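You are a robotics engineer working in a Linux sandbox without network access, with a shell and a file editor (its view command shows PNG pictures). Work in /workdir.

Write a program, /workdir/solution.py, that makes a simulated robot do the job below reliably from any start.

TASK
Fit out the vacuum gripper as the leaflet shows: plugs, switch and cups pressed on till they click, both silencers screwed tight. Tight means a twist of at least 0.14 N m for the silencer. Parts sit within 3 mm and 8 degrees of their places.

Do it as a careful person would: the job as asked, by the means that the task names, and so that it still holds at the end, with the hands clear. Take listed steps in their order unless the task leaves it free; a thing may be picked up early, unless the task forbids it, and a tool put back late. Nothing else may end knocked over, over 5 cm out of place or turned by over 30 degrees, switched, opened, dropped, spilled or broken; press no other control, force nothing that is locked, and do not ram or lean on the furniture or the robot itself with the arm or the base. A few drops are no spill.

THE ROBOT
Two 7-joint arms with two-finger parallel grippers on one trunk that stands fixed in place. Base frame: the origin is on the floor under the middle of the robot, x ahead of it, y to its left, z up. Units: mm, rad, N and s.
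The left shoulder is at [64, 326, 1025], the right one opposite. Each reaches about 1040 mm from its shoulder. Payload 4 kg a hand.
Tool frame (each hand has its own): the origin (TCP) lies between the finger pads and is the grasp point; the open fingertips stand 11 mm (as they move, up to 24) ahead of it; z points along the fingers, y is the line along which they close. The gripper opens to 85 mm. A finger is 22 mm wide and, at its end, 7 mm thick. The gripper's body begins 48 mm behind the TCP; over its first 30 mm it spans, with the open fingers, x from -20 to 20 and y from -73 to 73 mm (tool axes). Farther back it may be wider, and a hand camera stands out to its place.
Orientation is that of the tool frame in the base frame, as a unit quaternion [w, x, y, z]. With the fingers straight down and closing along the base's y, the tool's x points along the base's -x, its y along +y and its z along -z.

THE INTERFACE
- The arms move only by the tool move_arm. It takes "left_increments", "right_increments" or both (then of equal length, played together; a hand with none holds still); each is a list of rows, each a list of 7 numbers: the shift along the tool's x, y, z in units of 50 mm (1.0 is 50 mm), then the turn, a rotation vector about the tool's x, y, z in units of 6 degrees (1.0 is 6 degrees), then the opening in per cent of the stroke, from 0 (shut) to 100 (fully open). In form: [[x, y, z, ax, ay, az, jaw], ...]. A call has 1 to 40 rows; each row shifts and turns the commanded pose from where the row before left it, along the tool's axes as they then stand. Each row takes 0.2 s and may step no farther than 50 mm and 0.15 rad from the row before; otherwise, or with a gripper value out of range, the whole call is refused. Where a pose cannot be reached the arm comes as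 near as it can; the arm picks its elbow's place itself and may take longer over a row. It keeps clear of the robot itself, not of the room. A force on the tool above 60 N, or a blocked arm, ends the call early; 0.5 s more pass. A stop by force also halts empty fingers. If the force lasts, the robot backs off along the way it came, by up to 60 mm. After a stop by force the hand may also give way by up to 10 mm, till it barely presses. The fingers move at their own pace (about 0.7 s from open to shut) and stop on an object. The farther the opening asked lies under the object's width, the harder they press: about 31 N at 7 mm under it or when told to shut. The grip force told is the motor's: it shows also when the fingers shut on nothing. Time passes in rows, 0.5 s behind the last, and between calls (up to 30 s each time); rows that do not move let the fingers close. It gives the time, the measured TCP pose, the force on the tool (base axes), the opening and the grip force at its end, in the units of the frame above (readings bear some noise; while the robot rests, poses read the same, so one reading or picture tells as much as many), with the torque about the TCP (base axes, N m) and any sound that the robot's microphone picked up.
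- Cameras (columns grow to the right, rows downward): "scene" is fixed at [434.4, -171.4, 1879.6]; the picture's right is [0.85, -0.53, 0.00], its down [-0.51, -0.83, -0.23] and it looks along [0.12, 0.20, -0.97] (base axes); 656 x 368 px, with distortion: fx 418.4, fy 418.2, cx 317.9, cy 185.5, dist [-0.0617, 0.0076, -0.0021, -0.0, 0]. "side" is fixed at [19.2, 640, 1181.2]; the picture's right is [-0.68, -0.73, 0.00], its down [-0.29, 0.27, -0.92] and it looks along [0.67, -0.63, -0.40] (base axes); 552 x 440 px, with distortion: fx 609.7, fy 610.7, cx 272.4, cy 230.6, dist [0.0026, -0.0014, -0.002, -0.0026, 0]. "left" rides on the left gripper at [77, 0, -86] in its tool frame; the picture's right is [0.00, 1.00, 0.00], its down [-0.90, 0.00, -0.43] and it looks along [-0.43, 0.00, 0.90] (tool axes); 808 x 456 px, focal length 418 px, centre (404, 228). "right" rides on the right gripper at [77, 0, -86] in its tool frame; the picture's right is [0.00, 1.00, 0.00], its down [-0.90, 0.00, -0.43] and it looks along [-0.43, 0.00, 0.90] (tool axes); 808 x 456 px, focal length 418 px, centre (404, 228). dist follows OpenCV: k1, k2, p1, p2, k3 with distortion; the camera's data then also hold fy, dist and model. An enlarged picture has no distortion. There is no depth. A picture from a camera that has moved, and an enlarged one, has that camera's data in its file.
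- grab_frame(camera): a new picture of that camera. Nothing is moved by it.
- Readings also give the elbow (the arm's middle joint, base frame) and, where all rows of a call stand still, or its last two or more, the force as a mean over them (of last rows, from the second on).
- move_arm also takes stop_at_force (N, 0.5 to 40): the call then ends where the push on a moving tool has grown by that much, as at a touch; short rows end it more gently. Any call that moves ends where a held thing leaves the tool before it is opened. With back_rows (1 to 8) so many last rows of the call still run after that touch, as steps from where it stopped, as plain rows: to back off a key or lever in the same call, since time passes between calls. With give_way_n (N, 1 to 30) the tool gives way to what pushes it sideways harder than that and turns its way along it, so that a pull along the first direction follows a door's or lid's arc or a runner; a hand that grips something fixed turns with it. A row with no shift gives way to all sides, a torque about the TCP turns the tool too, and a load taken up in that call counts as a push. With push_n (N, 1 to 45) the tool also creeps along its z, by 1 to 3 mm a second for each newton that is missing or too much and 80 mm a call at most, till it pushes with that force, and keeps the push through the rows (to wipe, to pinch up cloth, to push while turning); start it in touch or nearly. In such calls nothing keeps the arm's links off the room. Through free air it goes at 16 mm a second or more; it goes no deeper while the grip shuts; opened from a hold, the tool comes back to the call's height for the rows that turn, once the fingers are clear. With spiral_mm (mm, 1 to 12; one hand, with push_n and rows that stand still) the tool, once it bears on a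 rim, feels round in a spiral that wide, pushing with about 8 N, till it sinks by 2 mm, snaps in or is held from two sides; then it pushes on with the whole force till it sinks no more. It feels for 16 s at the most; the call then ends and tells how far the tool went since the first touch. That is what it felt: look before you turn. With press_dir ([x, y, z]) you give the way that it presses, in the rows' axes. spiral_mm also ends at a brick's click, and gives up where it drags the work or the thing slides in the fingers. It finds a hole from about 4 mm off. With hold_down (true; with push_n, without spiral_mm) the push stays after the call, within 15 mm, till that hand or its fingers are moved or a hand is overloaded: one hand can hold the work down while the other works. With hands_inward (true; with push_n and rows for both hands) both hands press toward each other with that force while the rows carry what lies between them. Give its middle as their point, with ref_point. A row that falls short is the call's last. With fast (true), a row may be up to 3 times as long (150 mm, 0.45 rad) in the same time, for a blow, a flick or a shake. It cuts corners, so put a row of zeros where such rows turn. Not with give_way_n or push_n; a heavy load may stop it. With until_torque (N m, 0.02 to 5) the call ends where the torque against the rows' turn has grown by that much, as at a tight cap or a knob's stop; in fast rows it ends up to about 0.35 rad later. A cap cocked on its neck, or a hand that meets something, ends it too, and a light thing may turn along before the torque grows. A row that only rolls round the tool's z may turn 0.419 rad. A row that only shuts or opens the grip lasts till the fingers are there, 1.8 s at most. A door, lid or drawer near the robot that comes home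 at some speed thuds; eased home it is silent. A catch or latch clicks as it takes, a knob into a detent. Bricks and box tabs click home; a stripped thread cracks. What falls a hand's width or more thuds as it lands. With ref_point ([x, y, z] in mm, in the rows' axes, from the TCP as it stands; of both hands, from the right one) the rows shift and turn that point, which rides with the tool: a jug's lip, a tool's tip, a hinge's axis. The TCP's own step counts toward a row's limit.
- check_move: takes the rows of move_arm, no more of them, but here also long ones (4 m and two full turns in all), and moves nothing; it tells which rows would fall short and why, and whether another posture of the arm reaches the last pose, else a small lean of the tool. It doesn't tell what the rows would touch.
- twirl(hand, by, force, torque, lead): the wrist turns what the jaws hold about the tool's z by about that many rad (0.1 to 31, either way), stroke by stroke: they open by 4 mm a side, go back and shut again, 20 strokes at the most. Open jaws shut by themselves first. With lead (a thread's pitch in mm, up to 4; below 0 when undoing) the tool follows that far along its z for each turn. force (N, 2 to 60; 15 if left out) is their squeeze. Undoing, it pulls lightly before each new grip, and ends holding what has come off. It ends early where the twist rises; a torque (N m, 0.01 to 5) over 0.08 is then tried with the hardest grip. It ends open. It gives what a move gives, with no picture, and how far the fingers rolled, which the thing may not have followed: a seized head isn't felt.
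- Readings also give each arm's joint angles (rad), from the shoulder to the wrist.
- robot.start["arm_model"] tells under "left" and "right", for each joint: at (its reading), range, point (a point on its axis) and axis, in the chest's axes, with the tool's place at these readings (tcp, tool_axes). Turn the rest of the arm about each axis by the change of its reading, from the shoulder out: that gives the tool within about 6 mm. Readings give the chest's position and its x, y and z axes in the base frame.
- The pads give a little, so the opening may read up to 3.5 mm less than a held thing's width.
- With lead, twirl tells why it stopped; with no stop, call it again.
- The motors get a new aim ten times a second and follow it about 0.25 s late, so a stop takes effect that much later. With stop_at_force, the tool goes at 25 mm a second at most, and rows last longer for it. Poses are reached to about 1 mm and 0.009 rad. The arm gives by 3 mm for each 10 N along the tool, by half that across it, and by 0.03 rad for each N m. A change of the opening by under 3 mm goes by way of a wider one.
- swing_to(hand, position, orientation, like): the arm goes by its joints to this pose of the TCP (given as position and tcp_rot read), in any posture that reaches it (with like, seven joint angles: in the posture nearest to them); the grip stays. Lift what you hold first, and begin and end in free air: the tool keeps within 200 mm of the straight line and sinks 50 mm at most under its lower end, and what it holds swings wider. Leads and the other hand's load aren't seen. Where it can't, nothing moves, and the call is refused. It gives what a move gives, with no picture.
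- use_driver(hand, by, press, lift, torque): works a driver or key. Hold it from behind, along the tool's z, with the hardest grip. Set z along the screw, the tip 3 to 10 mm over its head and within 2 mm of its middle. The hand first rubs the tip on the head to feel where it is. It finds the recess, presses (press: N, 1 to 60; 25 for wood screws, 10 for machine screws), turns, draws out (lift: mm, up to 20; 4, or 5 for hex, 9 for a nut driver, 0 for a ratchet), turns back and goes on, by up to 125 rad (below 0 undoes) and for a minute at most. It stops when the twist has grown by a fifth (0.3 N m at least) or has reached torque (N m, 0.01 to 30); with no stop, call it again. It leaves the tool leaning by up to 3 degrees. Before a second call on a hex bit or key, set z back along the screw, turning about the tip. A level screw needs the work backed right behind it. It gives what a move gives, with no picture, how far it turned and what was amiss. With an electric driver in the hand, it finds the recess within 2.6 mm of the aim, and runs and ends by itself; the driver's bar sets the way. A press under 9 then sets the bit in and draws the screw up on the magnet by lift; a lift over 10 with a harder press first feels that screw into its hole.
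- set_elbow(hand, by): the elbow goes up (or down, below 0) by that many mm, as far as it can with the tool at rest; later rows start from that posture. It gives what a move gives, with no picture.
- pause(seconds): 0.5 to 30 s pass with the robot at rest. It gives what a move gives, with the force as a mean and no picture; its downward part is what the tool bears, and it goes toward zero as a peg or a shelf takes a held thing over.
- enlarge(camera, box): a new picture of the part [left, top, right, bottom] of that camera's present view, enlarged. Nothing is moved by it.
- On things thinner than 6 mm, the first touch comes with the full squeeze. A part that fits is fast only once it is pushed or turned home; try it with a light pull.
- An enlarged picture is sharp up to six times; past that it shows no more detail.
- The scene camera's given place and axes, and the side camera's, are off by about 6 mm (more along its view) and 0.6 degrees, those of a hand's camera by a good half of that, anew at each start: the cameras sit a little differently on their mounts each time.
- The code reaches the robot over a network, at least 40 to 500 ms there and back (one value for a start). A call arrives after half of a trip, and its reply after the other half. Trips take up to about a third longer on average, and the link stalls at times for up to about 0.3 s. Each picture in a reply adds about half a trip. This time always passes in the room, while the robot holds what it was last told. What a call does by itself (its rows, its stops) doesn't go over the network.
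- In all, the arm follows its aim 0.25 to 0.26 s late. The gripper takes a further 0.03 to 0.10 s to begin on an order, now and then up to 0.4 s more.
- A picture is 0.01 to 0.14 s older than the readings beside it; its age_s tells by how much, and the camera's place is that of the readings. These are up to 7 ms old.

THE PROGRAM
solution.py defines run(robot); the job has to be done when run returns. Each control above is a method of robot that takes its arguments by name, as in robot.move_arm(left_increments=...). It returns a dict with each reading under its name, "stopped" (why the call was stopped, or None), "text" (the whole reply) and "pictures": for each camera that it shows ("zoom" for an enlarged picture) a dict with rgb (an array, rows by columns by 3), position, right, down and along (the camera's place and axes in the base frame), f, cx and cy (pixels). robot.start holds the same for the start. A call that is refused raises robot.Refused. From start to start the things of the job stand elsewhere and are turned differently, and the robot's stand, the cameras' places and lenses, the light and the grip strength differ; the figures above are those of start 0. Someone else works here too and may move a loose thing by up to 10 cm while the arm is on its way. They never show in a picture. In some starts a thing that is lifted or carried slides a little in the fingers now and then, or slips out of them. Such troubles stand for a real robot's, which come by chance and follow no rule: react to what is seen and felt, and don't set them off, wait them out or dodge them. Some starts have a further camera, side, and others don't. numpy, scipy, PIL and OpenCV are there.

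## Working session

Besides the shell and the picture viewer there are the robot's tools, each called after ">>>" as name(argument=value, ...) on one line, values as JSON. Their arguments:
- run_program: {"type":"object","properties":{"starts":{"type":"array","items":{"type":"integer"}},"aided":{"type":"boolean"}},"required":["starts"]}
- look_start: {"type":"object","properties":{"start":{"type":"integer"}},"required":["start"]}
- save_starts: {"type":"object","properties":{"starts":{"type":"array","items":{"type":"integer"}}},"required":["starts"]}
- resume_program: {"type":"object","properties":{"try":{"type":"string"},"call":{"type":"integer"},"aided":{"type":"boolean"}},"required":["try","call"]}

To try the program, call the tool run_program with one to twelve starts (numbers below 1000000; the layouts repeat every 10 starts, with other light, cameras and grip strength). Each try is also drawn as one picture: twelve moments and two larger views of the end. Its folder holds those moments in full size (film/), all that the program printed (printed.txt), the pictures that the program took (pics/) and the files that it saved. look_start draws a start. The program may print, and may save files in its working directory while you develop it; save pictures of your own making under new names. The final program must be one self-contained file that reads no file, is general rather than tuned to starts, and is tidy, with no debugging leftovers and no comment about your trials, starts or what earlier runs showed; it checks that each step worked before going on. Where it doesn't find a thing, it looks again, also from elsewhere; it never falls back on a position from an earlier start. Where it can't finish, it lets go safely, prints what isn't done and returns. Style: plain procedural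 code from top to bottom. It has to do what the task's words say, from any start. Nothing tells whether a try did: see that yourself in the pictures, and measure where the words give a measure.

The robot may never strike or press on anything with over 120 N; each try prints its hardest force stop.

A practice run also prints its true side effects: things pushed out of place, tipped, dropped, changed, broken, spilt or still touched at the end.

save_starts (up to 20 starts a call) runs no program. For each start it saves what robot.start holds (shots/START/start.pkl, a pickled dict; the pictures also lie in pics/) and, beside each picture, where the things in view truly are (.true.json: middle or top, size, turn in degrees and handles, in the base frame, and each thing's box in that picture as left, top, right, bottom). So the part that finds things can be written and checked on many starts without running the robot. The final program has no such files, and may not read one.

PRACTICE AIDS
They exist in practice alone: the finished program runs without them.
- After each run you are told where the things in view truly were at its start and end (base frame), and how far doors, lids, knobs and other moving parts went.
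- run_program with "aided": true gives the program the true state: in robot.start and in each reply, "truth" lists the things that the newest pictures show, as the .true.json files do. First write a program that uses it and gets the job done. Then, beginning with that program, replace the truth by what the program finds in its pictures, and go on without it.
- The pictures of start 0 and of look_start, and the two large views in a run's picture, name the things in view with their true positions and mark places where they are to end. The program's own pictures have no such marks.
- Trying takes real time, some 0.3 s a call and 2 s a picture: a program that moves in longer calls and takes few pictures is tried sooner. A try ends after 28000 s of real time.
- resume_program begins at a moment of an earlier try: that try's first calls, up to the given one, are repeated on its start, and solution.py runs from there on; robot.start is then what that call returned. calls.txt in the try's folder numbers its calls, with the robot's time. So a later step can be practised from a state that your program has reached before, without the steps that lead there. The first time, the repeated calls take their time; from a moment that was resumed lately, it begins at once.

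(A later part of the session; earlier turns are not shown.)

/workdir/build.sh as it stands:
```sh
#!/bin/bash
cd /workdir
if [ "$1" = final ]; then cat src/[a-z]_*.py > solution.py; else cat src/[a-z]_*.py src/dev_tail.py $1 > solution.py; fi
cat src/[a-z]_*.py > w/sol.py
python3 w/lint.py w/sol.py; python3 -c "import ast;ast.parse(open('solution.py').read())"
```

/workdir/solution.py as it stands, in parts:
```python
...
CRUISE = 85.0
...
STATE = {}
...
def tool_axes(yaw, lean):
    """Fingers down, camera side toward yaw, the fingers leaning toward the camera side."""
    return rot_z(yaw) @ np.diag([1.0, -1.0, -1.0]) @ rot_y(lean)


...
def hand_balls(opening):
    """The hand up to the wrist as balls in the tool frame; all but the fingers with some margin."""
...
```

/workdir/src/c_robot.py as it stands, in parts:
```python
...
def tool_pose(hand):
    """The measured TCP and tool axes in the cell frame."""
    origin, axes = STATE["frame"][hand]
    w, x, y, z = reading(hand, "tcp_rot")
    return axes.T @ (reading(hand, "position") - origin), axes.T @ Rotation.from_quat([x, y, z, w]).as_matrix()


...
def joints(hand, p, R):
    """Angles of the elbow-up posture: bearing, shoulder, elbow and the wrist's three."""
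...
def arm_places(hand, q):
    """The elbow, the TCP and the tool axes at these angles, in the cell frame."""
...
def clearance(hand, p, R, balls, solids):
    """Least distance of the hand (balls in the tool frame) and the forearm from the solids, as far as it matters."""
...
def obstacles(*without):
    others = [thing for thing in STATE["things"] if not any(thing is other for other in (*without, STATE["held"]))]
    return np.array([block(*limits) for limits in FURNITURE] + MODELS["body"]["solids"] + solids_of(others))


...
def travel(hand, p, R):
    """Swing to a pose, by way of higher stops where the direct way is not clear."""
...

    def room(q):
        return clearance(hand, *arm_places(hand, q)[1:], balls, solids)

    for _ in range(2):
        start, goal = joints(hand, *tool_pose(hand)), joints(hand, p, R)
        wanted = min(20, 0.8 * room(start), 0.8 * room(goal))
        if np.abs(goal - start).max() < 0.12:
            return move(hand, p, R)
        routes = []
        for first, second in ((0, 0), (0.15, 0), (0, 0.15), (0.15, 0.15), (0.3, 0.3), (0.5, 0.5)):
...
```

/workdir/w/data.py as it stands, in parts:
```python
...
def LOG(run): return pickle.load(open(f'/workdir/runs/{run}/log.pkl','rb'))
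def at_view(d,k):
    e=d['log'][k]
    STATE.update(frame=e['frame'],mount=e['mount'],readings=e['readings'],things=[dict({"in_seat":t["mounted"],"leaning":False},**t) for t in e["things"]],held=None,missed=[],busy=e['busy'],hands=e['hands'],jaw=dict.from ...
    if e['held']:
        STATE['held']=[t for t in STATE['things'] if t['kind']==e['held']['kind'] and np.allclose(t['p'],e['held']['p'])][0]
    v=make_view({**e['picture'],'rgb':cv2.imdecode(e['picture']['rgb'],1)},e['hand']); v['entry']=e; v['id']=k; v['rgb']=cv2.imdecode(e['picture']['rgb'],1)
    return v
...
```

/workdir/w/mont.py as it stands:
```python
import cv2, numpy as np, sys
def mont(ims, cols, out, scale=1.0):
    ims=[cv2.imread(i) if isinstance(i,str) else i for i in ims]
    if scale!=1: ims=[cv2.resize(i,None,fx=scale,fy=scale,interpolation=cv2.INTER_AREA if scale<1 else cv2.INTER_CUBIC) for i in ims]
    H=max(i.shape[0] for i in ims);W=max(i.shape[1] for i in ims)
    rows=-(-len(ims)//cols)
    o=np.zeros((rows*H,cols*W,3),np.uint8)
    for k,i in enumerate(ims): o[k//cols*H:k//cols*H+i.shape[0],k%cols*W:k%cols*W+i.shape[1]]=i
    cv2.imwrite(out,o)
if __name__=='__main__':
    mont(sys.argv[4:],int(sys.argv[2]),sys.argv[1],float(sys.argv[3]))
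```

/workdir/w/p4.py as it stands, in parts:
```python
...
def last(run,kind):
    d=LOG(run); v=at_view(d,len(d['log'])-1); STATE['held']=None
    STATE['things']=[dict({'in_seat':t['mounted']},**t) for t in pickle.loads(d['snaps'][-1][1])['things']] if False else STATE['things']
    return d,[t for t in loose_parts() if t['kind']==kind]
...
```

```bash
cd /workdir; cat src/h_work.py src/z_run.py
```

```text
# ---------------------------------------------------------------- taking a part

def forget(thing):
    """A part isn't where it was thought to be: the table has to be looked over anew."""
    STATE["things"] = [other for other in STATE["things"] if other is not thing]
    STATE["stale"] = True
    if STATE["held"] is thing:
        STATE["held"] = None


def among_others(view, thing):
    """The view, knowing what else may hide this thing."""
    others = [other for other in STATE["things"] if other is not thing and other is not STATE["held"]]
    furniture = [block(*limits) for limits in FURNITURE if TABLE < limits[5] < 300]
    near = [other for other in others if other["kind"] in PARTS and np.linalg.norm(other["p"] - thing["p"]) < 120]
    return behind(view, furniture + MODELS["body"]["solids"] + solids_of(near + [other for other in others if other["kind"] in NESTS]))


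def neighbours_stay(view, thing):
    """Whether the other loose things round this one still stand where they were."""
    return all(stays(other, [among_others(view, other)]) for other in STATE["things"] if other is not thing and not other["in_seat"]
               and np.linalg.norm(other["p"] - thing["p"]) < (180 if other["kind"] in PARTS else 400))


def turned_round(view, kind, p, R):
    """Whether this is a switch whose lettering shows at the other end of its display."""
    ends = np.array([(square_grid(3, 0.5) + [x, 0, 36]) @ R.T + p for x in (8, -8)])
    if kind != "switch" or R[:, 2] @ unit(view["c"] - ends.mean((0, 1))) < 0.25 or in_sight(view, ends).mean() < 0.9:
        return False
    lettered, blank = look_up(view["soft"], project(view, ends)).mean((1, 2))
    return blank > lettered + 1200


def found_again(view, thing, must_show):
    """Correct a loose part's pose from a view; it may turn out to point or rest another way. False if it isn't there."""
    view, kind = among_others(view, thing), thing["kind"]
    if scores(kind, [view], thing["p"], thing["R"])[1][0] < 0.3 and not must_show:
        return True
    rough, shifts = rough_view(view, thing["p"], 1.5), square_grid(9, 1)

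    def fitted(turn):
        trials = []
        for a in (0, 0.08, -0.08, 0.16, -0.16, 0.28, -0.28) if len(headings(kind, thing["R"])) > 1 else (0,):
            R = rot_z(turn + a) @ thing["R"]
            p = middle_of(thing) - R @ MODELS[kind]["middle"]
            score = scores(kind, [rough], p, R, shifts)[0] - 0.005 * np.linalg.norm(shifts, axis=1)
            trials.append(refined(dict(thing, p=p + shifts[score.argmax()], R=R), [view], (6, 4, 3, 2)))
        return max(trials, key=lambda trial: trial["score"])

    seen = fitted(0)
    sideways_on = abs(thing["R"][:, 2] @ unit(view["c"] - middle_of(thing))) < 0.7
    if abs(thing["R"][2, 2]) < 0.9 and kind != "sleeve" and sideways_on:
        reverse = fitted(np.pi)
        seen = reverse if reverse["score"] > seen["score"] + 0.01 and min(reverse["sight"], seen["sight"]) > 0.8 else seen
    if must_show and seen["score"] < 0.6 and not thing["in_seat"]:
        others = [refined(part_near(kind, way, [view], middle_of(thing), 14), [view], (6, 4, 3, 2)) for way in resting_ways(kind)]
        other = max(others, key=lambda trial: trial["score"])
        seen = other if other["score"] > max(seen["score"] + 0.15, 0.55) and other["sight"] > 0.7 else seen
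    if seen["score"] < 0.25 or seen["sight"] < 0.2:
        STATE["missed"].append(thing)
        return False
    thing.update(p=seen["p"], R=seen["R"] @ rot_z(np.pi * turned_round(view, kind, seen["p"], seen["R"])))
    return True


def leave(hand, way):
    """Take the hand out along the part of this way that lies above it."""
    STATE["aim"][hand] = (tool_pose(hand)[0], STATE["aim"][hand][1])
    return follow(hand, [pose for pose in way if pose[0][2] > tool_pose(hand)[0][2]], step=15)


def note_blocked(access):
    """The hand met something on its way to a part: other ways are to be favoured, after a new look."""
    STATE["blocked"].append((access["p"], access["R"]))
    STATE["stale"] = True


def reach_for(plan):
    """Bring the open fingers round a part, looking at it twice on the way. True if they are there."""
    hand, thing, grip, access = plan["hand"], plan["thing"], plan["grip"], plan["pick"]
    way, spin, balls = access["way"], thing["R"].T @ access["part_axes"], hand_balls(access["opening"])
    outward = unit(way[0][0] - access["p"])
    height = (MODELS[thing["kind"]]["points"] @ thing["R"][2]).max() + thing["p"][2]
    lowest = moved_balls(balls, access["p"], access["R"])[:, 2].min()
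    above = outward * min((height + 6 - lowest) / outward[2], np.linalg.norm(way[0][0] - access["p"]), 65)
    for close in (False, True):
        view = take_view(hand, middle_of(thing), 110) if close else take_view(hand)
        if not (found_again(view, thing, close) and (close or STATE["fresh"] or neighbours_stay(view, thing))):
            STATE["doubts"].append(view)
            STATE["stale"] = True
            return False
        p, R = tool_for(thing["p"], thing["R"] @ spin, grip["hold"])
        if np.linalg.norm(rotvec(R @ access["R"].T)) > 0.6:
            return False
        if np.linalg.norm(p - access["p"]) > 2.5 and clearance(hand, p, R, balls, obstacles(thing)) < least_room() - 0.7:
            return False
        if not close and not follow(hand, way[-2::-1] + [(p + above, R)], stop_at_force=8):
            note_blocked(access)
            return False
    settle(hand, p + above, R, 1.2)
    if move(hand, p, R, step=4, stop_at_force=8):
        settle(hand, p, R, 1.5)
    if np.linalg.norm(tool_pose(hand)[0] - p) > 3:
        note_blocked(access)
        return False
    return True


def pick(plan):
    """Take a part as planned, and lift it. True if the hand holds it."""
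    hand, thing, grip, access = plan["hand"], plan["thing"], plan["grip"], plan["pick"]
    spin = thing["R"].T @ access["part_axes"]
    set_jaw(hand, access["opening"])
    if not travel(hand, *access["way"][-1]):
        note_blocked(access)
        return False
    if not reach_for(plan):
        leave(hand, access["way"])
        return False
    STATE.update(fresh=False, doubts=[])
    if abs(set_jaw(hand, 0) - grip["width"]) < 3.5:
        p, R = tool_pose(hand)
        pivot = rotvec(R.T @ thing["R"] @ spin @ grip["hold"][1].T)[1]
        foot = (thing["p"] - p) @ R * [1, 0, 1] + grip["hold"][0] * [0, 1, 0]
        thing.update(hold=(foot, rot_y(pivot) @ grip["hold"][1]), width=grip["width"], in_seat=False)
        STATE["held"] = thing
        note_edges(hand, look_at_held(hand))
        way = [(at + p - access["p"], axes) for at, axes in access["way"]]
        if leave(hand, way):
            return still_held(hand)
        if not holding(hand):
            leave(hand, way)
            return still_held(hand)
    set_jaw(hand, access["opening"])
    leave(hand, access["way"])
    STATE["missed"].append(thing)
    forget(thing)
    return False


def still_held(hand):
    """Whether the part is still in the fingers; if not, the hand opens and rises."""
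    if holding(hand):
        return True
    if STATE["held"]:
        forget(STATE["held"])
        p, R = tool_pose(hand)
        if p[0] < 280:
            leave(hand, [(np.r_[p[:2], CRUISE + 30], R)])
        set_jaw(hand, 40)
    return False


def held_pose(hand, hold):
    p, R = tool_pose(hand)
    return p + R @ hold[0], R @ hold[1]


def look_at_held(hand):
    call("pause", seconds=0.5)
    return take_view(hand, held_pose(hand, STATE["held"]["hold"])[0] + 5 * UP, 100)


def note_edges(hand, view):
    """Remember the clearest edges on the held part: their points in the camera's axes, and their normals in the picture."""
    held, rough = STATE["held"], shrunk(view, 1.5)
    if turned_round(view, held["kind"], *held_pose(hand, held["hold"])):
        held["hold"] = (held["hold"][0], held["hold"][1] @ rot_z(np.pi))
    (p, R), shape = held_pose(hand, held["hold"]), MODELS[held["kind"]]["shape"]
    layers, low, _ = draw_shape(rough, shape, p, R)
    layers = cv2.dilate(layers, np.ones((3, 3)))
    pixels = np.argwhere(layers >= 0)[:, ::-1] + low
    depths = np.array([(R @ part["points"].mean(0) + p - view["c"]) @ view["C"][:, 2] - 6 for part in shape])[layers[layers >= 0]]
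    points = np.c_[(pixels - rough["centre"]) / rough["f"], np.ones(len(pixels))] * depths[:, None]
    edges = unpacked(edge_field(rough))[pixels[:, 1], pixels[:, 0]] * (rough["cover"][pixels[:, 1], pixels[:, 0], None] < 999)
    strength, angle = np.linalg.norm(edges, axis=1), np.arctan2(edges[:, 1], edges[:, 0]) / 2
    order = np.argsort(-strength)[:(strength > 0.3).sum()]
    order = order[np.sort(np.unique(pixels[order] // 3, axis=0, return_index=True)[1])]
    chosen = np.r_[order[np.abs(angle[order]) > 0.7][:55], order[np.abs(angle[order]) <= 0.7][:35]]
    held["edges"] = points[chosen], np.c_[np.cos(angle[chosen]), np.sin(angle[chosen])]


def check_hold(hand, view):
    """See whether the held part has slid up or down in the fingers since its edges were noted, and correct its hold."""
    held = STATE["held"]
    (points, normals), rises = held["edges"], np.arange(-18, 10, 0.25)
    if len(points) < 20:
        return
    score, seen = edges_along(shrunk(view, 1.5), points @ view["C"].T + view["c"], normals, np.outer(rises, UP))
    score *= np.sqrt(seen)
    if score.max() > max(score[np.abs(rises) < 0.8].max() + 0.15, 0.45):
        rise = rises[score.argmax()] * UP
        held.update(hold=(held["hold"][0] + rise @ tool_pose(hand)[1], held["hold"][1]), edges=(points + rise @ view["C"], normals))


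def body_shift(view, in_front):
    """How far the body seems to lie from its place in this view."""
    view = behind(view, solids_of(in_front + [thing for thing in STATE["things"] if thing["mounted"]]))
    x, _ = fit_edges(MODELS["body"]["shape"], [view], lambda x: (np.r_[x, 0], np.eye(3)), [1.5, 1.5], (9, 6, 4, 3, 2))
    return np.r_[x, 0]


def bring(hand, goal, hover):
    """Carry the held part to that height over a pose, and see there how it sits. Gives the way of access and the view."""
    held = STATE["held"]
    for _ in range(3):
        turns = easiest_turns(hand, held["kind"], *goal, held["hold"])
        access = best_access(hand, held["kind"], goal[0], turns, held, obstacles())
        if not access or not travel(hand, *access["way"][-1]) or not still_held(hand):
            break
        outward = unit(access["way"][0][0] - access["p"])
        follow(hand, access["way"][-2::-1] + [(access["p"] + outward * min(hover / outward[2], 80), access["R"])], stop_at_force=5)
        if not still_held(hand):
            break
        view = look_at_held(hand)
        check_hold(hand, view)
        p, R = tool_for(goal[0], access["part_axes"], held["hold"])
        lower = np.r_[(p - access["p"])[:2], min(0, p[2] - access["p"][2])]
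        if np.linalg.norm(lower) < 2 and np.linalg.norm(rotvec(R @ access["R"].T)) < 0.06:
            return dict(access, p=p, R=R), view
        leave(hand, access["way"])
    still_held(hand)
    return None, None


# ---------------------------------------------------------------- putting a part down or in

def ease_off(hand):
    """Give way till the tool bears next to nothing."""
    for _ in range(4):
        push = force(hand)
        if np.linalg.norm(push) < 2.5:
            break
        nudge(hand, push / [5, 5, 3.5])


def let_go(hand, opening):
    ease_off(hand)
    set_jaw(hand, opening)
    STATE["held"] = None


def set_down(hand, goals):
    """Set the held part down on the table, in the first of these poses that the hand can reach and finds free."""
    thing = STATE["held"]
    for goal in goals:
        access, _ = bring(hand, goal, 20)
        if access and move(hand, access["p"] + 4 * UP, access["R"], step=4, stop_at_force=4):
            move(hand, access["p"] - 8 * UP, step=0.8, stop_at_force=2.5)
        if access and still_held(hand):
            if np.linalg.norm(tool_pose(hand)[0] - access["p"]) < 16:
                p = held_pose(hand, thing["hold"])[0]
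                let_go(hand, access["opening"])
                thing.update(p=np.r_[p[:2], resting_place(thing["kind"], goal[1], p, TABLE)[2]], R=access["part_axes"])
            leave(hand, access["way"])
        if not STATE["held"]:
            return
    for spot, bearing in free_spots(thing, 560, 12):
        if np.isfinite(strain(hand, spot, tool_axes(bearing, 0))) and travel(hand, spot + 170 * UP, tool_axes(bearing, 0)):
            move(hand, spot, step=4, stop_at_force=4)
            break
    let_go(hand, thing["width"] + 14)
    nudge(hand, UP * max(0, CRUISE + 30 - tool_pose(hand)[0][2]))
    forget(thing)


def clicked():
    """Whether the last click heard was that of a part going home."""
    clicks = [sound for sound in STATE["sounds"] if "snap" in sound or "click" in sound or "pop" in sound]
    return bool(clicks) and "pop" not in clicks[-1]


def entered(height, depth):
    return height < depth - min(5, depth / 2)


def press_down(hand, p, depth):
    """Press the held part down its seat in small steps, giving way sideways. Gives the tool's height over p."""
    part, free = PARTS[STATE["held"]["kind"]], 0
    for _ in range(40):
        push, height = force(hand), tool_pose(hand)[0][2] - p[2]
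        most = 3 if not part["clicks"] and abs(height) < 1.5 else part["press"] if entered(height, depth) else min(part["press"], 9)
        if clicked() or not holding(hand) or height < -8 or push[2] > most:
            break
        free = free + 1 if np.linalg.norm(push) < 2.5 else 0
        if free > 2 and height > 4:
            nudge(hand, -height * UP, step=1.5, stop_at_force=4)
            free = 0
        else:
            nudge(hand, np.r_[push[:2] / 10 * (np.linalg.norm(push[:2]) > 2), -2.2 if 4 < push[2] < most - 8 else -1.2])
    return tool_pose(hand)[0][2] - p[2]


def caught(hand):
    """Whether a seat holds the held part from both sides: then the hand can't follow a shift to and fro."""
    side, places = STATE["aim"][hand][1][:, 1], []
    for shift in (3 * side + UP, -6 * side, 3 * side - UP):
        nudge(hand, shift)
        places.append(tool_pose(hand)[0] @ side)
    return places[0] - places[1] < 3.5


def press_home(hand, p, R, depth):
    """Lower the held part into its seat, which is that deep, till the tool is at p. Gives "home", "part way" or None.

    A part that should click, but wasn't heard to, is tried with a light pull.
    """
    clicks = PARTS[STATE["held"]["kind"]]["clicks"]
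    STATE["sounds"] = []
    if move(hand, p + (depth + 3) * UP, R, step=3, stop_at_force=5):
        settle(hand, p + (depth + 3) * UP, R, 0.6)
        move(hand, p, step=1.5, stop_at_force=4)
    for feel_round in (True, False):
        height = press_down(hand, p, depth)
        if not holding(hand):
            break
        if clicked() if clicks else abs(height) < 1.5:
            return "home"
        ease_off(hand)
        if not clicks and abs(height) < 3.5 or entered(height, depth) and caught(hand):
            return "home" if clicks and abs(height) < 1.5 and not nudge(hand, 4 * UP, step=0.5, stop_at_force=6) else "part way"
        if feel_round:
            play(hand, [row(hand)] * 2, push_n=8, spiral_mm=4, press_dir=(-R[2]).tolist())
            STATE["aim"][hand] = (tool_pose(hand)[0], R)
    return None


def seat_held(hand, seat, depth):
    """Get the held part into its seat. Gives the way of access, and how far the part went."""
    thing = STATE["held"]
    for _ in range(2):
        access, view = bring(hand, (seat, np.eye(3)), depth + PARTS[thing["kind"]].get("hover", 12))
        if not access:
            break
        p, R = held_pose(hand, thing["hold"])
        p, R = tool_for(seat + body_shift(view, [dict(thing, p=p, R=R)]), access["part_axes"], thing["hold"])
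        reached = press_home(hand, p, R, depth)
        if reached:
            return access, reached
        ease_off(hand)
        leave(hand, access["way"])
        if not still_held(hand):
            break
    return None, None


def height_in_seat(hand, kind, seat, depth):
    """How high over its seat a part of this kind is seen to sit there; None if there is none."""
    thing = new_thing(kind, seat, np.eye(3))
    view = take_view(hand, seat + 20 * UP, 120)
    rises = np.arange(-2.5, depth + 1, 0.5)
    shift = body_shift(view, [thing])
    beside = [other for other in STATE["things"] if other["mounted"] and np.linalg.norm((other["p"] - seat)[:2]) > 1]
    view = behind(view, MODELS["body"]["solids"] + solids_of(beside))
    score, _ = scores(kind, [view], seat + shift, np.eye(3), np.outer(rises, UP))
    return rises[score.argmax()] if score.max() > 0.3 else None


def note_in_seat(hand, kind, seat, depth):
    """Look for a part in this seat. Gives it, if there is one, and adds it to the known things."""
    rise = height_in_seat(hand, kind, seat, depth)
    if rise is None:
        return None
    STATE["things"].append(dict(new_thing(kind, seat + max(rise, 0) * UP, np.eye(3)), in_seat=True))
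    return STATE["things"][-1]


def mount(hand, seat, depth):
    """Put the held part in its seat, let go, and look at it. Gives it, if it is home; else it may be left loose in the seat."""
    kind = STATE["held"]["kind"]
    access, reached = seat_held(hand, seat, depth)
    if not reached:
        return None
    forget(STATE["held"])
    let_go(hand, access["opening"])
    nudge(hand, 30 * UP, step=8)
    thing = note_in_seat(hand, kind, seat, depth)
    leave(hand, access["way"])
    STATE["stale"] = not thing
    if thing and thing["p"][2] - seat[2] < (5 if reached == "home" else 0 if PARTS[kind]["clicks"] else 2.6):
        thing.update(p=seat, mounted=True)
        return thing
    return None


def look_anew(kind, seat, depth, seat_tried):
    """Find all loose things again; one may have stayed in the seat."""
    STATE["things"] = [thing for thing in STATE["things"] if thing["mounted"] or not thing["in_seat"]]
    hand = seat_tried and aim_camera(STATE["hands"], seat, seat + [0, -110, 200])
    if hand:
        note_in_seat(hand, kind, seat, depth)
    survey(STATE["doubts"])
    STATE.update(stale=False, fresh=True)


def fit_part(kind, seat, depth):
    """Get a part of this kind into its seat. Gives it, or None."""
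    seat_tried = False
    for _ in range(20):
        if STATE["stale"]:
            look_anew(kind, seat, depth, seat_tried)
        plan = plan_somehow(kind, seat)
        if not plan:
            doubtful = [thing for thing in loose_parts() if thing["kind"] == kind and merit(thing) < SURE]
            if STATE["fresh"] and not doubtful:
                return None
            STATE["missed"] += 2 * doubtful
            STATE["stale"] = True
        elif pick(plan):
            seat_tried |= plan["to_seat"]
            thing = plan["to_seat"] and mount(plan["hand"], seat, depth)
            if thing:
                return thing
            if STATE["held"]:
                set_down(plan["hand"], itertools.chain([] if plan["to_seat"] else [plan["goal"]], upright_goals(STATE["held"])))
    return None


# ---------------------------------------------------------------- screwing

def twist(hand, centre):
    """The torque against a clockwise turn about the upright through centre."""
    torque = STATE["frame"][hand][1].T @ reading(hand, "wrist_torque")
    return (torque + np.cross(tool_pose(hand)[0] - centre, force(hand)) / 1000)[2]


def turn_about(hand, centre, angle, lead=0.0, **options):
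    """Turn the hand about the upright through centre, rising by lead for each full turn. True if nothing stopped it."""
    p, R = STATE["aim"][hand]
    rows = []
    for a in np.linspace(0, angle, 1 + int(np.ceil(abs(angle) / 0.135)))[1:]:
        rows += rows_to(hand, centre + rot_z(a) @ (p - centre) + UP * lead * a / (2 * np.pi), rot_z(a) @ R)
    return play(hand, rows + [row(hand)], **options)


def turn_till_tight(plan, centre):
    """Turn the silencer at centre stroke by stroke, and in small steps once the twist rises. True if it got tight."""
    hand, grip = plan["hand"], plan["grip"]
    turned, small_steps, firm_steps = 0.0, 0, 0
    for _ in range(30):
        p, R = tool_for(centre - UP * min(THREAD, PITCH * turned / (2 * np.pi)), rot_z(plan["first"]), grip["hold"])
        if turned > 45 or not move(hand, p, R, step=4, stop_at_force=10):
            return False
        settle(hand, p, R, 1.0)
        if abs(set_jaw(hand, 0) - grip["width"]) > 3.5:
            return False
        angle = 0.0
        for _ in range(60):
            if small_steps:
                small_steps -= 1
                turn_about(hand, centre, -0.035)
            elif not turn_about(hand, centre, angle - plan["sweep"], PITCH, until_torque=0.11):
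                small_steps = 24
            load = twist(hand, centre)
            firm_steps += load > FIRM
            if load > TIGHT or firm_steps > 8:
                return True
            small_steps = max(small_steps, 8 * (load > 0.1))
            angle = (0.5 - rotvec(STATE["aim"][hand][1] @ R.T)[2]) % (2 * np.pi) - 0.5
            if angle > plan["sweep"] - 0.05:
                break
        turned += angle
        set_jaw(hand, grip["width"] + 10)
        turn_about(hand, centre, angle)
    return False


def screw_tight(thing):
    """Screw a silencer down. True if it is tight, and is seen to have sunk by its thread."""
    plan = plan_strokes(thing)
    if not plan:
        return False
    hand, seat = plan["hand"], thing["p"]
    set_jaw(hand, plan["grip"]["width"] + 10)
    if not travel(hand, *plan["way"][-1]):
        return False
    p, R = tool_for(seat, rot_z(plan["first"]), plan["grip"]["hold"])
    move(hand, p + 25 * UP, R, stop_at_force=8)
    tight = turn_till_tight(plan, seat + body_shift(take_view(hand, seat + 20 * UP, 120), []))
    set_jaw(hand, plan["grip"]["width"] + 10)
    p, R = tool_pose(hand)
    leave(hand, [(p + 30 * UP, R)])
    thing["p"] = seat - THREAD * UP
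    rise = height_in_seat(hand, "silencer", thing["p"], THREAD + 3)
    leave(hand, [(np.r_[p[:2], plan["way"][-1][0][2]], R)])
    return tight and (rise is None or rise < THREAD - 1.2)


# ---------------------------------------------------------------- the job

def clear_the_view():
    """Raise both hands to their resting places."""
    for hand in HANDS:
        set_frame(hand, np.zeros(3), np.eye(3))
        p = tool_pose(hand)[0]
        move(hand, p + UP * max(0, 1120 - p[2]))
    for hand in HANDS + HANDS:
        if np.linalg.norm(tool_pose(hand)[0] - rest_pose(hand)[0]) > 10:
            swing(hand, *rest_pose(hand))


def work(steps):
    """Take the steps in order, striking each off when it is done."""
    while steps:
        kind, seat, mouth = steps[0]
        thing = fit_part(kind, np.array(seat, float), mouth - seat[2])
        if not thing or kind == "silencer" and not screw_tight(thing):
            return
        steps.pop(0)


def do_job(steps):
    clear_the_view()
    views = find_body()
    if views:
        survey(views, refit=True)
        work(steps)


def wind_up():
    """Put down what is still held, and take the hand out of the way."""
    hand = STATE["busy"]
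    if STATE["held"]:
        set_down(hand, upright_goals(STATE["held"]))
    elif hand and tool_pose(hand)[0][2] < CRUISE:
        set_jaw(hand, min(reading(hand, "opening") + 10, 85))
        nudge(hand, UP * (CRUISE - tool_pose(hand)[0][2]), step=8, stop_at_force=10)
    if hand:
        park(hand)


def run(robot):
    STATE.update(robot=robot, readings=dict(robot.start), sounds=[], things=[], doubts=[], missed=[], blocked=[],
                 busy=None, held=None, hands=[], allowance=0, stale=False, fresh=True, aim={}, frame={},
                 jaw=dict.fromkeys(HANDS, 85.0), mount=dict.fromkeys(HANDS, np.zeros(6)))
    steps = list(STEPS)
    for stage in (lambda: do_job(steps), wind_up):
        try:
            stage()
        except Exception as error:
            print("Had to break off:", repr(error))
    print("Not done: " + ", ".join(step[0] for step in steps) if steps else "Done.")
```

```bash
cd /workdir; diff -r w/src_v7 src; cat w/data.py; cat w/deep.py
```

```text
diff -r w/src_v7/a_data.py src/a_data.py
57a58,62
> # How far the fingers lean from a part's axis (degrees): steep grips seat it, flat ones get it out from under
> # the furniture, and crosswise ones turn it.
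> LEANS = {"steep": (0, 10, -10, 20, -20, 30, -30, -34, 38, -38, 45, -45, 52), "flat": (-49, -53, -57, 58, 64, 68, 72),
>          "crosswise": (90, -90, 70, -70, 110, -110, 135, -135, 145, -145, 180)}
> 
84c89,90
<      ((290, 110, 340), (330, 20)), ((260, -150, 340), (275, -90)), ((0, -190, 340), (0, -110))],
---
>      ((290, 110, 340), (330, 20)), ((260, -150, 340), (275, -90)), ((110, -215, 300), (120, -225)),
>      ((0, -190, 340), (0, -110)), ((-170, -215, 300), (-180, -225))],
86c92,94
<      ((-120, 130, 260), (-140, 150)), ((-290, -20, 270), (-330, 0)), ((-150, -150, 240), (-170, -140))],
---
>      ((-120, 130, 260), (-140, 150)), ((-290, -20, 270), (-330, 0)), ((-150, -150, 240), (-170, -140)),
>      ((-20, -190, 260), (-20, -225))],
>     [((220, -150, 145), (430, -230)), ((470, 30, 150), (490, -240))],
diff -r w/src_v7/c_robot.py src/c_robot.py
188a189,194
> def in_stages(start, stops):
>     """These stops, with more of them where they lie far apart: a long swing may stray from the way that was checked."""
>     for a, b in zip([start] + stops, stops):
>         yield from np.linspace(a, b, 2 + int(np.abs(b - a)[[0, 4]].max() / 1.2))[1:]
> 
> 
215c221
<         if least > min(wanted, 3) - 1e-6 and all(swing(hand, *arm_places(hand, q)[1:]) for q in stops):
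---
>         if least > min(wanted, 3) - 1e-6 and all(swing(hand, *arm_places(hand, q)[1:]) for q in in_stages(start, stops)):
diff -r w/src_v7/dev_tail.py src/dev_tail.py
116a117
>         import resource; print('peak MB', resource.getrusage(resource.RUSAGE_SELF).ru_maxrss // 1024, resource.getrlimit(resource.RLIMIT_AS), resource.getrlimit(resource.RLIMIT_DATA), resource.getrlimit(resource.RLIMIT_CPU))
diff -r w/src_v7/g_plan.py src/g_plan.py
5,11c5,9
< def grips(kind, crosswise=False):
<     """Ways to hold a part, best first; crosswise ones only serve to turn it. hold is the part's pose in the tool frame."""
<     zones, leans = PARTS[kind]["grips"][:1], (0, 10, -10, 20, -20, 30, -30, -34, 38, -38, 45, -45, 52)
<     if crosswise:
<         zones, leans = PARTS[kind]["grips"], (90, -90, 70, -70, 110, -110, 135, -135, 145, -145, 180)
<     found = []
<     for (low, high, middle, across), quarter, lean in itertools.product(zones, range(4 if kind == "switch" else 1), leans):
---
> def grips(kind, sort="steep"):
>     """Ways to hold a part with this sort of grip, best first. hold is the part's pose in the tool frame."""
>     crosswise, found = sort == "crosswise", []
>     zones = PARTS[kind]["grips"][:2 if crosswise else 1]
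>     for (low, high, middle, across), quarter, lean in itertools.product(zones, range(4 if kind == "switch" else 1), LEANS[sort]):
47c45
<         if sideways < 0.55 and down > 0.5:
---
>         if sideways < 0.55 and down > (0.25 if R[2, 2] > 0.99 else 0.5):
53c51
<     """Ways from a pose up to cruising height, each a cost and a list of poses: straight up, slanting, or round the shoulder."""
---
>     """Ways from a pose up to cruising height, each a cost and a list of poses: straight up, slanting, or back and then round the shoulder."""
56c54
<     if -0.99 < R[2, 2] < -0.5 and p[2] < 0:
---
>     if R[2, 2] > -0.99 and p[2] < 0:
59,61c57,62
<         for via, aside in itertools.product((p - 50 * R[:, 2], p - 20 * R[:, 2]), (0, 0.25, -0.25)):
<             raised = (rise + p[2] - via[2]) / np.linalg.norm((via - shoulder_in_cell(hand))[:2])
<             yield 0.6, [(via, R), arm_places(hand, joints(hand, via, R) + [aside, -raised, 0, 0, 0, 0])[1:]]
---
>         stops = [(0.6, rise, p - back * R[:, 2]) for back in (50, 20)]
>         for up, back in ((25, 80), (12, 80), (25, 150), (12, 150), (15, 220)) if R[2, 2] > -0.65 else ():
>             stops.append((2, rise + 100, p + up * UP - back * unit(R[:, 2] * [1, 1, 0])))
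>         for (cost, lift, via), aside in itertools.product(stops, (0, 0.25, -0.25)):
>             raised = (lift + p[2] - via[2]) / np.linalg.norm((via - shoulder_in_cell(hand))[:2])
>             yield cost, [(via, R), arm_places(hand, joints(hand, via, R) + [aside, -raised, 0, 0, 0, 0])[1:]]
103c104
< def plan_transfer(thing, goals, bound=np.inf, crosswise=False, ignored=()):
---
> def plan_transfer(thing, goals, bound=np.inf, sort="steep", ignored=()):
106c107
<     for grip, hand in itertools.product(grips(kind, crosswise), STATE["hands"]):
---
>     for grip, hand in itertools.product(grips(kind, sort), STATE["hands"]):
174c175
<             return plan
---
>             return plan or plan_transfer(thing, upright_goals(thing), sort="flat", ignored=ignored)
176c177
<     return next(filter(None, (plan_transfer(thing, goals, crosswise=True, ignored=ignored) for goals in choices)), None)
---
>     return next(filter(None, (plan_transfer(thing, goals, sort="crosswise", ignored=ignored) for goals in choices)), None)
diff -r w/src_v7/h_work.py src/h_work.py
87c87
<     above = outward * min((height + 6 - lowest) / outward[2], np.linalg.norm(way[0][0] - access["p"]))
---
>     above = outward * min((height + 6 - lowest) / outward[2], np.linalg.norm(way[0][0] - access["p"]), 65)
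117c117
<         STATE["stale"] = True
---
>         note_blocked(access)
130,131c130,134
<         lifted = leave(hand, [(at + p - access["p"], axes) for at, axes in access["way"]])
<         if lifted or not holding(hand):
---
>         way = [(at + p - access["p"], axes) for at, axes in access["way"]]
>         if leave(hand, way):
>             return still_held(hand)
>         if not holding(hand):
>             leave(hand, way)
211c214
<         follow(hand, access["way"][-2::-1] + [(access["p"] + outward * hover / outward[2], access["R"])], stop_at_force=5)
---
>         follow(hand, access["way"][-2::-1] + [(access["p"] + outward * min(hover / outward[2], 80), access["R"])], stop_at_force=5)
243c246
<     """Set the held part down on the table, in the first of these poses that the hand can reach."""
---
>     """Set the held part down on the table, in the first of these poses that the hand can reach and finds free."""
247,252c250,253
<         if not STATE["held"]:
<             return
<         if access:
<             if move(hand, access["p"] + 4 * UP, access["R"], step=4, stop_at_force=4):
<                 move(hand, access["p"] - 8 * UP, step=0.8, stop_at_force=2.5)
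<             if still_held(hand):
---
>         if access and move(hand, access["p"] + 4 * UP, access["R"], step=4, stop_at_force=4):
>             move(hand, access["p"] - 8 * UP, step=0.8, stop_at_force=2.5)
>         if access and still_held(hand):
>             if np.linalg.norm(tool_pose(hand)[0] - access["p"]) < 16:
256c257,258
<                 leave(hand, access["way"])
---
>             leave(hand, access["way"])
>         if not STATE["held"]:
import sys; sys.path.insert(0,'/workdir/w')
import sol
from sol import *
import pickle,time,os
from mont import mont
np.set_printoptions(precision=2, suppress=True, linewidth=200)
STATE.update(allowance=0,blocked=[])
def load(run, frame=None, mount=None, which=None):
    d=pickle.load(open(f'/workdir/runs/{run}/log.pkl','rb'))
    STATE.update(frame=frame or d['frame'], mount=mount or d['mount'], things=[], missed=[], held=None, busy=None, jaw=dict.fromkeys(HANDS,85.))
    views=[]
    for k,e in enumerate(d['log']):
        if which is not None and k not in which: views.append(None); continue
        STATE['readings']=e['readings']
        v=make_view({**e['picture'],'rgb':cv2.imdecode(e['picture']['rgb'],1)},e['hand']); v['entry']=e; v['id']=k; v['rgb']=cv2.imdecode(e['picture']['rgb'],1)
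        if not e['hand']: place_camera(v,STATE['frame']['right'],np.zeros(6))
        views.append(v)
    return d,views
def bgr(v): return np.ascontiguousarray(v['rgb'][...,::-1])
def overlay(v,items,scale=1,im=None):
    im=cv2.resize(bgr(v),None,fx=scale,fy=scale,interpolation=cv2.INTER_CUBIC) if im is None else im
    for shape,p,R,*c in items:
        pts,_=whole_outline(v,shape,p,R)
        for q in (project(v,pts@R.T+p)+.5)*scale-.5:
            if abs(q).max()<1e4: cv2.circle(im,tuple(int(round(a)) for a in q),0 if scale<2 else 1,c[0] if c else (0,255,255),-1)
    return im
def rectify(v,x0,x1,y0,y1,z,s):
    X,Y=np.meshgrid(np.arange(x0,x1,1/s),np.arange(y1,y0,-1/s))
    return cv2.remap(bgr(v),project(v,np.dstack([X,Y,np.full_like(X,z)])).astype(np.float32),None,cv2.INTER_CUBIC)
def load11(i):
    fr,mo=pickle.load(open('/workdir/w/cal011.pkl','rb'))[i]
    if i not in (0,2,3): fr['left']=fr['right']
    return load(f'011_start{i}',fr,mo)
def grid(im,x0,x1,y0,y1,s,step):
    for x in range(int(np.ceil(x0/step))*step,int(x1),step):
        cv2.line(im,(int((x-x0)*s),0),(int((x-x0)*s),8),(0,0,255),1); cv2.putText(im,str(x),(int((x-x0)*s)+2,18),0,.35,(0,0,255))
    for y in range(int(np.ceil(y0/step))*step,int(y1),step):
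        cv2.line(im,(0,int((y1-y)*s)),(8,int((y1-y)*s)),(0,0,255),1); cv2.putText(im,str(y),(10,int((y1-y)*s)+4),0,.35,(0,0,255))
    return im
def ray(v,px): return unit(v['C']@np.r_[(np.array(px)-v['centre'])/v['f'],1])
def tri(lines):
    A=sum(np.eye(3)-np.outer(d,d) for c,d in lines); b=sum((np.eye(3)-np.outer(d,d))@c for c,d in lines)
    P=np.linalg.solve(A,b); return P,max(np.linalg.norm(np.cross(P-c,d)) for c,d in lines)
NAMES={'plug':'plug','switch':'switch','pin':'pin','cartridge':'cartridge','silencer':'silencer','sleeve':'sleeve','cup':'cup'}
def truth(d,which=None):
    o,A=STATE['frame']['right']; out=[]
    for e in (d['log'] if which is None else [d['log'][k] for k in which]):
        for t in e['readings'].get('truth',[]):
            k=[n for n in NAMES if n in t['name']]
            if not k or 'centre' not in t: continue
            c=A.T@(np.array(t['centre'])-o)
            if not any(u['kind']==k[0] and np.linalg.norm(u['c']-c)<5 for u in out): out.append(dict(kind=k[0],c=c,tilt=t.get('tilt'),foot=t['foot_top_z'][0]-790,yaw=t['yaw']))
    return out
def LOG(run): return pickle.load(open(f'/workdir/runs/{run}/log.pkl','rb'))
def at_view(d,k):
    e=d['log'][k]
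    STATE.update(frame=e['frame'],mount=e['mount'],readings=e['readings'],things=[dict({"in_seat":t["mounted"],"leaning":False},**t) for t in e["things"]],held=None,missed=[],busy=e['busy'],hands=e['hands'],jaw=dict.fromkeys(HANDS,85.),fresh=False)
    if e['held']:
        STATE['held']=[t for t in STATE['things'] if t['kind']==e['held']['kind'] and np.allclose(t['p'],e['held']['p'])][0]
    v=make_view({**e['picture'],'rgb':cv2.imdecode(e['picture']['rgb'],1)},e['hand']); v['entry']=e; v['id']=k; v['rgb']=cv2.imdecode(e['picture']['rgb'],1)
    return v
def crop(im,v,P,half,scale=1):
    c=((project(v,P[None])[0]+.5)*scale).astype(int); h=int(half*scale)
    im=cv2.copyMakeBorder(im,h,h,h,h,cv2.BORDER_CONSTANT); c=np.clip(c,0,[im.shape[1]-2*h,im.shape[0]-2*h])
    return im[c[1]:c[1]+2*h,c[0]:c[0]+2*h]
def first_holds(d):
    return [k for k,e in enumerate(d['log']) if e['held'] and not d['log'][k-1]['held']]

# test only: park parts deep under the shelf, then find and fetch them
CAP[0] = 5500
def work(steps):
    rng = np.random.default_rng(int(STATE['robot'].start['pictures']['scene']['rgb'].sum()) % 100000)
    done = 0
    for kind in rng.permutation(list(PARTS)):
        kind = str(kind)
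        if done == 3: break
        goal = (np.array([rng.uniform(450, 520), rng.uniform(-212, -190), TABLE]), np.eye(3))
        goals = [goal] if kind != 'switch' else [(goal[0], rot_z(a)) for a in np.arange(0, 6.2, 0.5)]
        cands = [t for t in loose_parts() if t['kind'] == kind and t['R'][2, 2] > 0.9]
        plan = next(filter(None, (plan_transfer(t, goals, sort='flat') for t in cands)), None)
        if not plan: note('TEST no way in', kind); continue
        note('TEST park', kind, goal[0].round(), plan['hand'], plan['grip']['family'])
        if not pick(plan):
            look_anew(kind, None, 0, False); continue
        set_down(plan['hand'], itertools.chain([plan['goal']], upright_goals(STATE['held'])))
        done += 1
        for _ in range(3):
            look_anew(kind, None, 0, False)
            deep = [t for t in loose_parts() if t['kind'] == kind and t['p'][0] > 400 and t['p'][1] < -160]
            if not deep: note('TEST not found'); print(kind, 'not found'); break
            plan = plan_staging(deep[0])
            note('TEST fetch', deep[0]['p'], plan and (plan['hand'], plan['grip']['family'], plan['cost'], [(w[0] - plan['pick']['p']).round() for w in plan['pick']['way']]))
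            if not plan: print(kind, 'no plan'); break
            if pick(plan):
                set_down(plan['hand'], itertools.chain([plan['goal']], upright_goals(STATE['held'])))
                print(kind, 'fetched', plan['grip']['family']); break
    for eye, target in VIEWPOINTS[2]:
        hand = aim_camera(STATE['hands'], np.array([*target, TABLE]), np.array(eye, float)); note('TEST look', hand)
        if hand: take_view(hand)
_survey = survey
def survey(views, refit=False):
    global SURE
    if not refit: return _survey(views)
    views = list(views)
    for eye, target in VIEWPOINTS[1] + VIEWPOINTS[2]:
        hand = aim_camera(STATE['hands'], np.array([*target, TABLE]), np.array(eye, float))
        if hand: views.append(take_view(hand))
    _survey(views, True)
```

```bash
cd /workdir; python3 - <<'E'
import re
s=open('src/c_robot.py').read()
old='''    def room(q):
        return clearance(hand, *arm_places(hand, q)[1:], balls, solids)

    for _ in range(2):
        start, goal = joints(hand, *tool_pose(hand)), joints(hand, p, R)
'''
new='''    def room(q):
        """A way that sags below both its ends and the cruising height counts as narrow."""
        at, axes = arm_places(hand, q)[1:]
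        sag = min(p[2], tool_pose(hand)[0][2], CRUISE + 30) - at[2]
        return min(clearance(hand, at, axes, balls, solids), max(10, 25 - sag / 4))

    for _ in range(2):
        start, goal = joints(hand, *tool_pose(hand)), joints(hand, p, R)
'''
assert old in s
open('src/c_robot.py','w').write(s.replace(old,new))
E
./build.sh final; cp solution.py w/solution_v8.py; cp w/solution_v7.py solution.py
cat > w/v11.py <<'E'
from data import *
d=LOG('029_start172'); at_view(d,54); STATE['held']=None
h='left'
gp,gR=tool_pose(h)
sp,sR=np.array([-5.4,-167,127.5]),tool_axes(np.radians(-28),np.radians(-57))
pose=[sp,sR]
sol.tool_pose=lambda hand:tuple(pose)
def sw(hand,p,R):
    a,b=joints(hand,*pose),joints(hand,p,R)
    path=[arm_places(hand,a+t*(b-a))[1:] for t in np.linspace(0,1,9)]
    print('swing to',p.round(),'min z',round(min(x[0][2] for x in path)),'room',round(min(clearance(hand,*x,hand_balls(40.8),obstacles()) for x in path)))
    pose[:]=p,R; return True
sol.swing=sw
STATE['busy']=h
print(gp.round(), travel(h,gp,gR))
E
cd w; python3 v11.py
```

```text
longest line 151
swing to [   0. -164.  300.] min z 128 room 94
swing to [ 176. -237.  157.] min z 157 room 99
swing to [ 209. -250.  202.] min z 154 room 99
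swing to [ -95. -183.  270.] min z 202 room 99
swing to [-105. -190.  120.] min z 120 room 99
[-105. -190.  120.] True
```

```bash
cd /workdir; ls runs | tail -20; head -c 1500 runs/027_start210/calls.txt; grep -c swing_to runs/027_*/calls.txt
```

```text
027_start210
027_start211
027_start212
027_start213
027_start214
027_start215
027_start216
027_start217
027_start218
027_start219
028_start162
028_start164
028_start166
028_start167
028_start169
028_start172
029_start172
029_start174
029_start178
029_start182
1 1.7 s move_arm
2 3.4 s move_arm
3 12.2 s swing_to
4 20.6 s swing_to
5 24.6 s swing_to
6 25.9 s pause
7 26.3 s grab_frame
8 28.0 s swing_to
9 36.4 s swing_to
10 37.7 s pause
11 38.0 s grab_frame
12 39.7 s swing_to
13 51.3 s swing_to
14 52.6 s pause
15 52.9 s grab_frame
16 57.7 s swing_to
17 59.0 s pause
18 59.4 s grab_frame
19 67.6 s swing_to
20 71.4 s swing_to
21 72.8 s pause
22 73.1 s grab_frame
23 76.7 s swing_to
24 78.0 s pause
25 78.3 s grab_frame
26 80.0 s swing_to
27 89.8 s swing_to
28 91.1 s pause
29 91.5 s grab_frame
30 95.8 s swing_to
31 97.1 s pause
32 97.5 s grab_frame
33 107.3 s swing_to
34 108.7 s pause
35 109.0 s grab_frame
36 114.1 s swing_to
37 115.6 s pause
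38 115.9 s grab_frame
39 118.9 s swing_to
40 120.2 s pause
41 120.5 s grab_frame
42 124.3 s swing_to
43 127.8 s swing_to
44 129.1 s pause
45 129.4 s grab_frame
46 134.5 s swing_to
47 135.9 s pause
48 136.2 s grab_frame
49 140.7 s swing_to
50 142.1 s pause
51 142.4 s grab_frame
52 159.1 s move_arm
53 163.6 s swing_to
54 165.0 s pause
55 165.3 s grab_frame
56 171.4 s move_arm
57 171.8 s enlarge
58 173.3 s move_arm
59 175.6 s move_arm
60 177.1 s move_arm
61 178.4 s pause
62 178.7 s enlarge
63 181.9 s move_arm
64 185.2 s swing_to
65 188.6 s move_arm
66 190.0 s pause
67 190.3 s enlarge
68 192.1 s move_arm
69 193.4 s move_arm
70 196.4 s move_arm
71 197.6 s move_arm
72 198.9 s move_arm
73 200.5 s move_arm
74 202.3 s move_arm
75 202.7 s enlarge
76 204.8 s move_arm
77 211.4 s move_arm
78 216.6 s swing_to
79 217.9runs/027_start210/calls.txt:73
runs/027_start211/calls.txt:95
runs/027_start212/calls.txt:69
runs/027_start213/calls.txt:83
runs/027_start214/calls.txt:58
runs/027_start215/calls.txt:134
runs/027_start216/calls.txt:64
runs/027_start217/calls.txt:50
runs/027_start218/calls.txt:79
runs/027_start219/calls.txt:57
```

```bash
cd /workdir; cat > w/v12.py <<'E'
from data import *
import sys
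real=sol.tool_pose
for run in sys.argv[1:]:
    d=LOG(run); last={}; n=0; multi=0; fail=0; worst=0
    for k,e in enumerate(d['log']):
        h=e['hand']
        if not h or not e['hands']: continue
        STATE.update(frame=e['frame'],mount=e['mount'],readings=e['readings'],things=[dict({"in_seat":t["mounted"]},**t) for t in e['things']],held=None,busy=h,hands=e['hands'])
        gp,gR=real(h)
        if gp[2]<70: continue
        if h in last and np.linalg.norm(last[h][0]-gp)>60:
            pose=list(last[h]); sw_=[]
            sol.tool_pose=lambda hand:tuple(pose)
            def sw(hand,p,R):
                a,b=joints(hand,*pose),joints(hand,p,R)
                sw_.append(min(arm_places(hand,a+t*(b-a))[1][2] for t in np.linspace(0,1,9))); pose[:]=p,R; return True
            sol.swing=sw; sol.move=lambda *a:True
            ok=travel(h,gp,gR); n+=1; multi+=len(sw_)>1; fail+=not ok
            if sw_: worst=max(worst,min(gp[2],last[h][0][2],115)-min(sw_))
        last[h]=(gp,gR)
    print(run,'travels',n,'multi',multi,'fail',fail,'worst sag',round(worst))
E
cd w; time python3 v12.py 023_start200 023_start202 023_start205 023_start209 029_start172 029_start178
```

```text
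Traceback (most recent call last):
  File "/workdir/w/v12.py", line 5, in <module>
    d=LOG(run); last={}; n=0; multi=0; fail=0; worst=0
  File "/workdir/w/data.py", line 54, in LOG
    def LOG(run): return pickle.load(open(f'/workdir/runs/{run}/log.pkl','rb'))
                                     ~~~~^^^^^^^^^^^^^^^^^^^^^^^^^^^^^^^^^^^^^
FileNotFoundError: [Errno 2] No such file or directory: '/workdir/runs/023_start200/log.pkl'

real	0m0.744s
user	0m0.543s
sys	0m0.096s
```

```bash
cd /workdir/w; ls ../runs/*/log.pkl | tail -32; time timeout 200 python3 v12.py $(ls ../runs/*/log.pkl | grep -E '/02[12]_' | tail -5 | cut -d/ -f3) 029_start172 029_start178
```

```text
../runs/022_start140/log.pkl
../runs/022_start141/log.pkl
../runs/022_start142/log.pkl
../runs/022_start143/log.pkl
../runs/022_start144/log.pkl
../runs/022_start145/log.pkl
../runs/022_start146/log.pkl
../runs/022_start147/log.pkl
../runs/022_start148/log.pkl
../runs/022_start149/log.pkl
../runs/024_start150/log.pkl
../runs/024_start151/log.pkl
../runs/024_start152/log.pkl
../runs/024_start153/log.pkl
../runs/024_start154/log.pkl
../runs/024_start155/log.pkl
../runs/024_start156/log.pkl
../runs/024_start157/log.pkl
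../runs/024_start158/log.pkl
../runs/024_start159/log.pkl
../runs/025_start156/log.pkl
../runs/026_start159/log.pkl
../runs/028_start162/log.pkl
../runs/028_start164/log.pkl
../runs/028_start166/log.pkl
../runs/028_start167/log.pkl
../runs/028_start169/log.pkl
../runs/028_start172/log.pkl
../runs/029_start172/log.pkl
../runs/029_start174/log.pkl
../runs/029_start178/log.pkl
../runs/029_start182/log.pkl
022_start145 travels 91 multi 8 fail 0 worst sag 12
022_start146 travels 31 multi 3 fail 0 worst sag 15
022_start147 travels 47 multi 5 fail 0 worst sag 13
022_start148 travels 181 multi 40 fail 0 worst sag 17
022_start149 travels 40 multi 7 fail 0 worst sag 16
029_start172 travels 81 multi 13 fail 0 worst sag 58
029_start178 travels 87 multi 10 fail 0 worst sag 15
real	0m5.877s
user	0m5.850s
sys	0m0.133s
```

```bash
cd /workdir; ./build.sh final; cp solution.py w/solution_v8.py; rm -rf w/src_v8; cp -r src w/src_v8; grep -nE "open\(|pickle|note\(|truth|TEST" solution.py; wc -l solution.py; df -h /workdir | tail -1
```

```text
longest line 151
2032 solution.py
/dev/vda        252G  5.5G   76G   7% /
```

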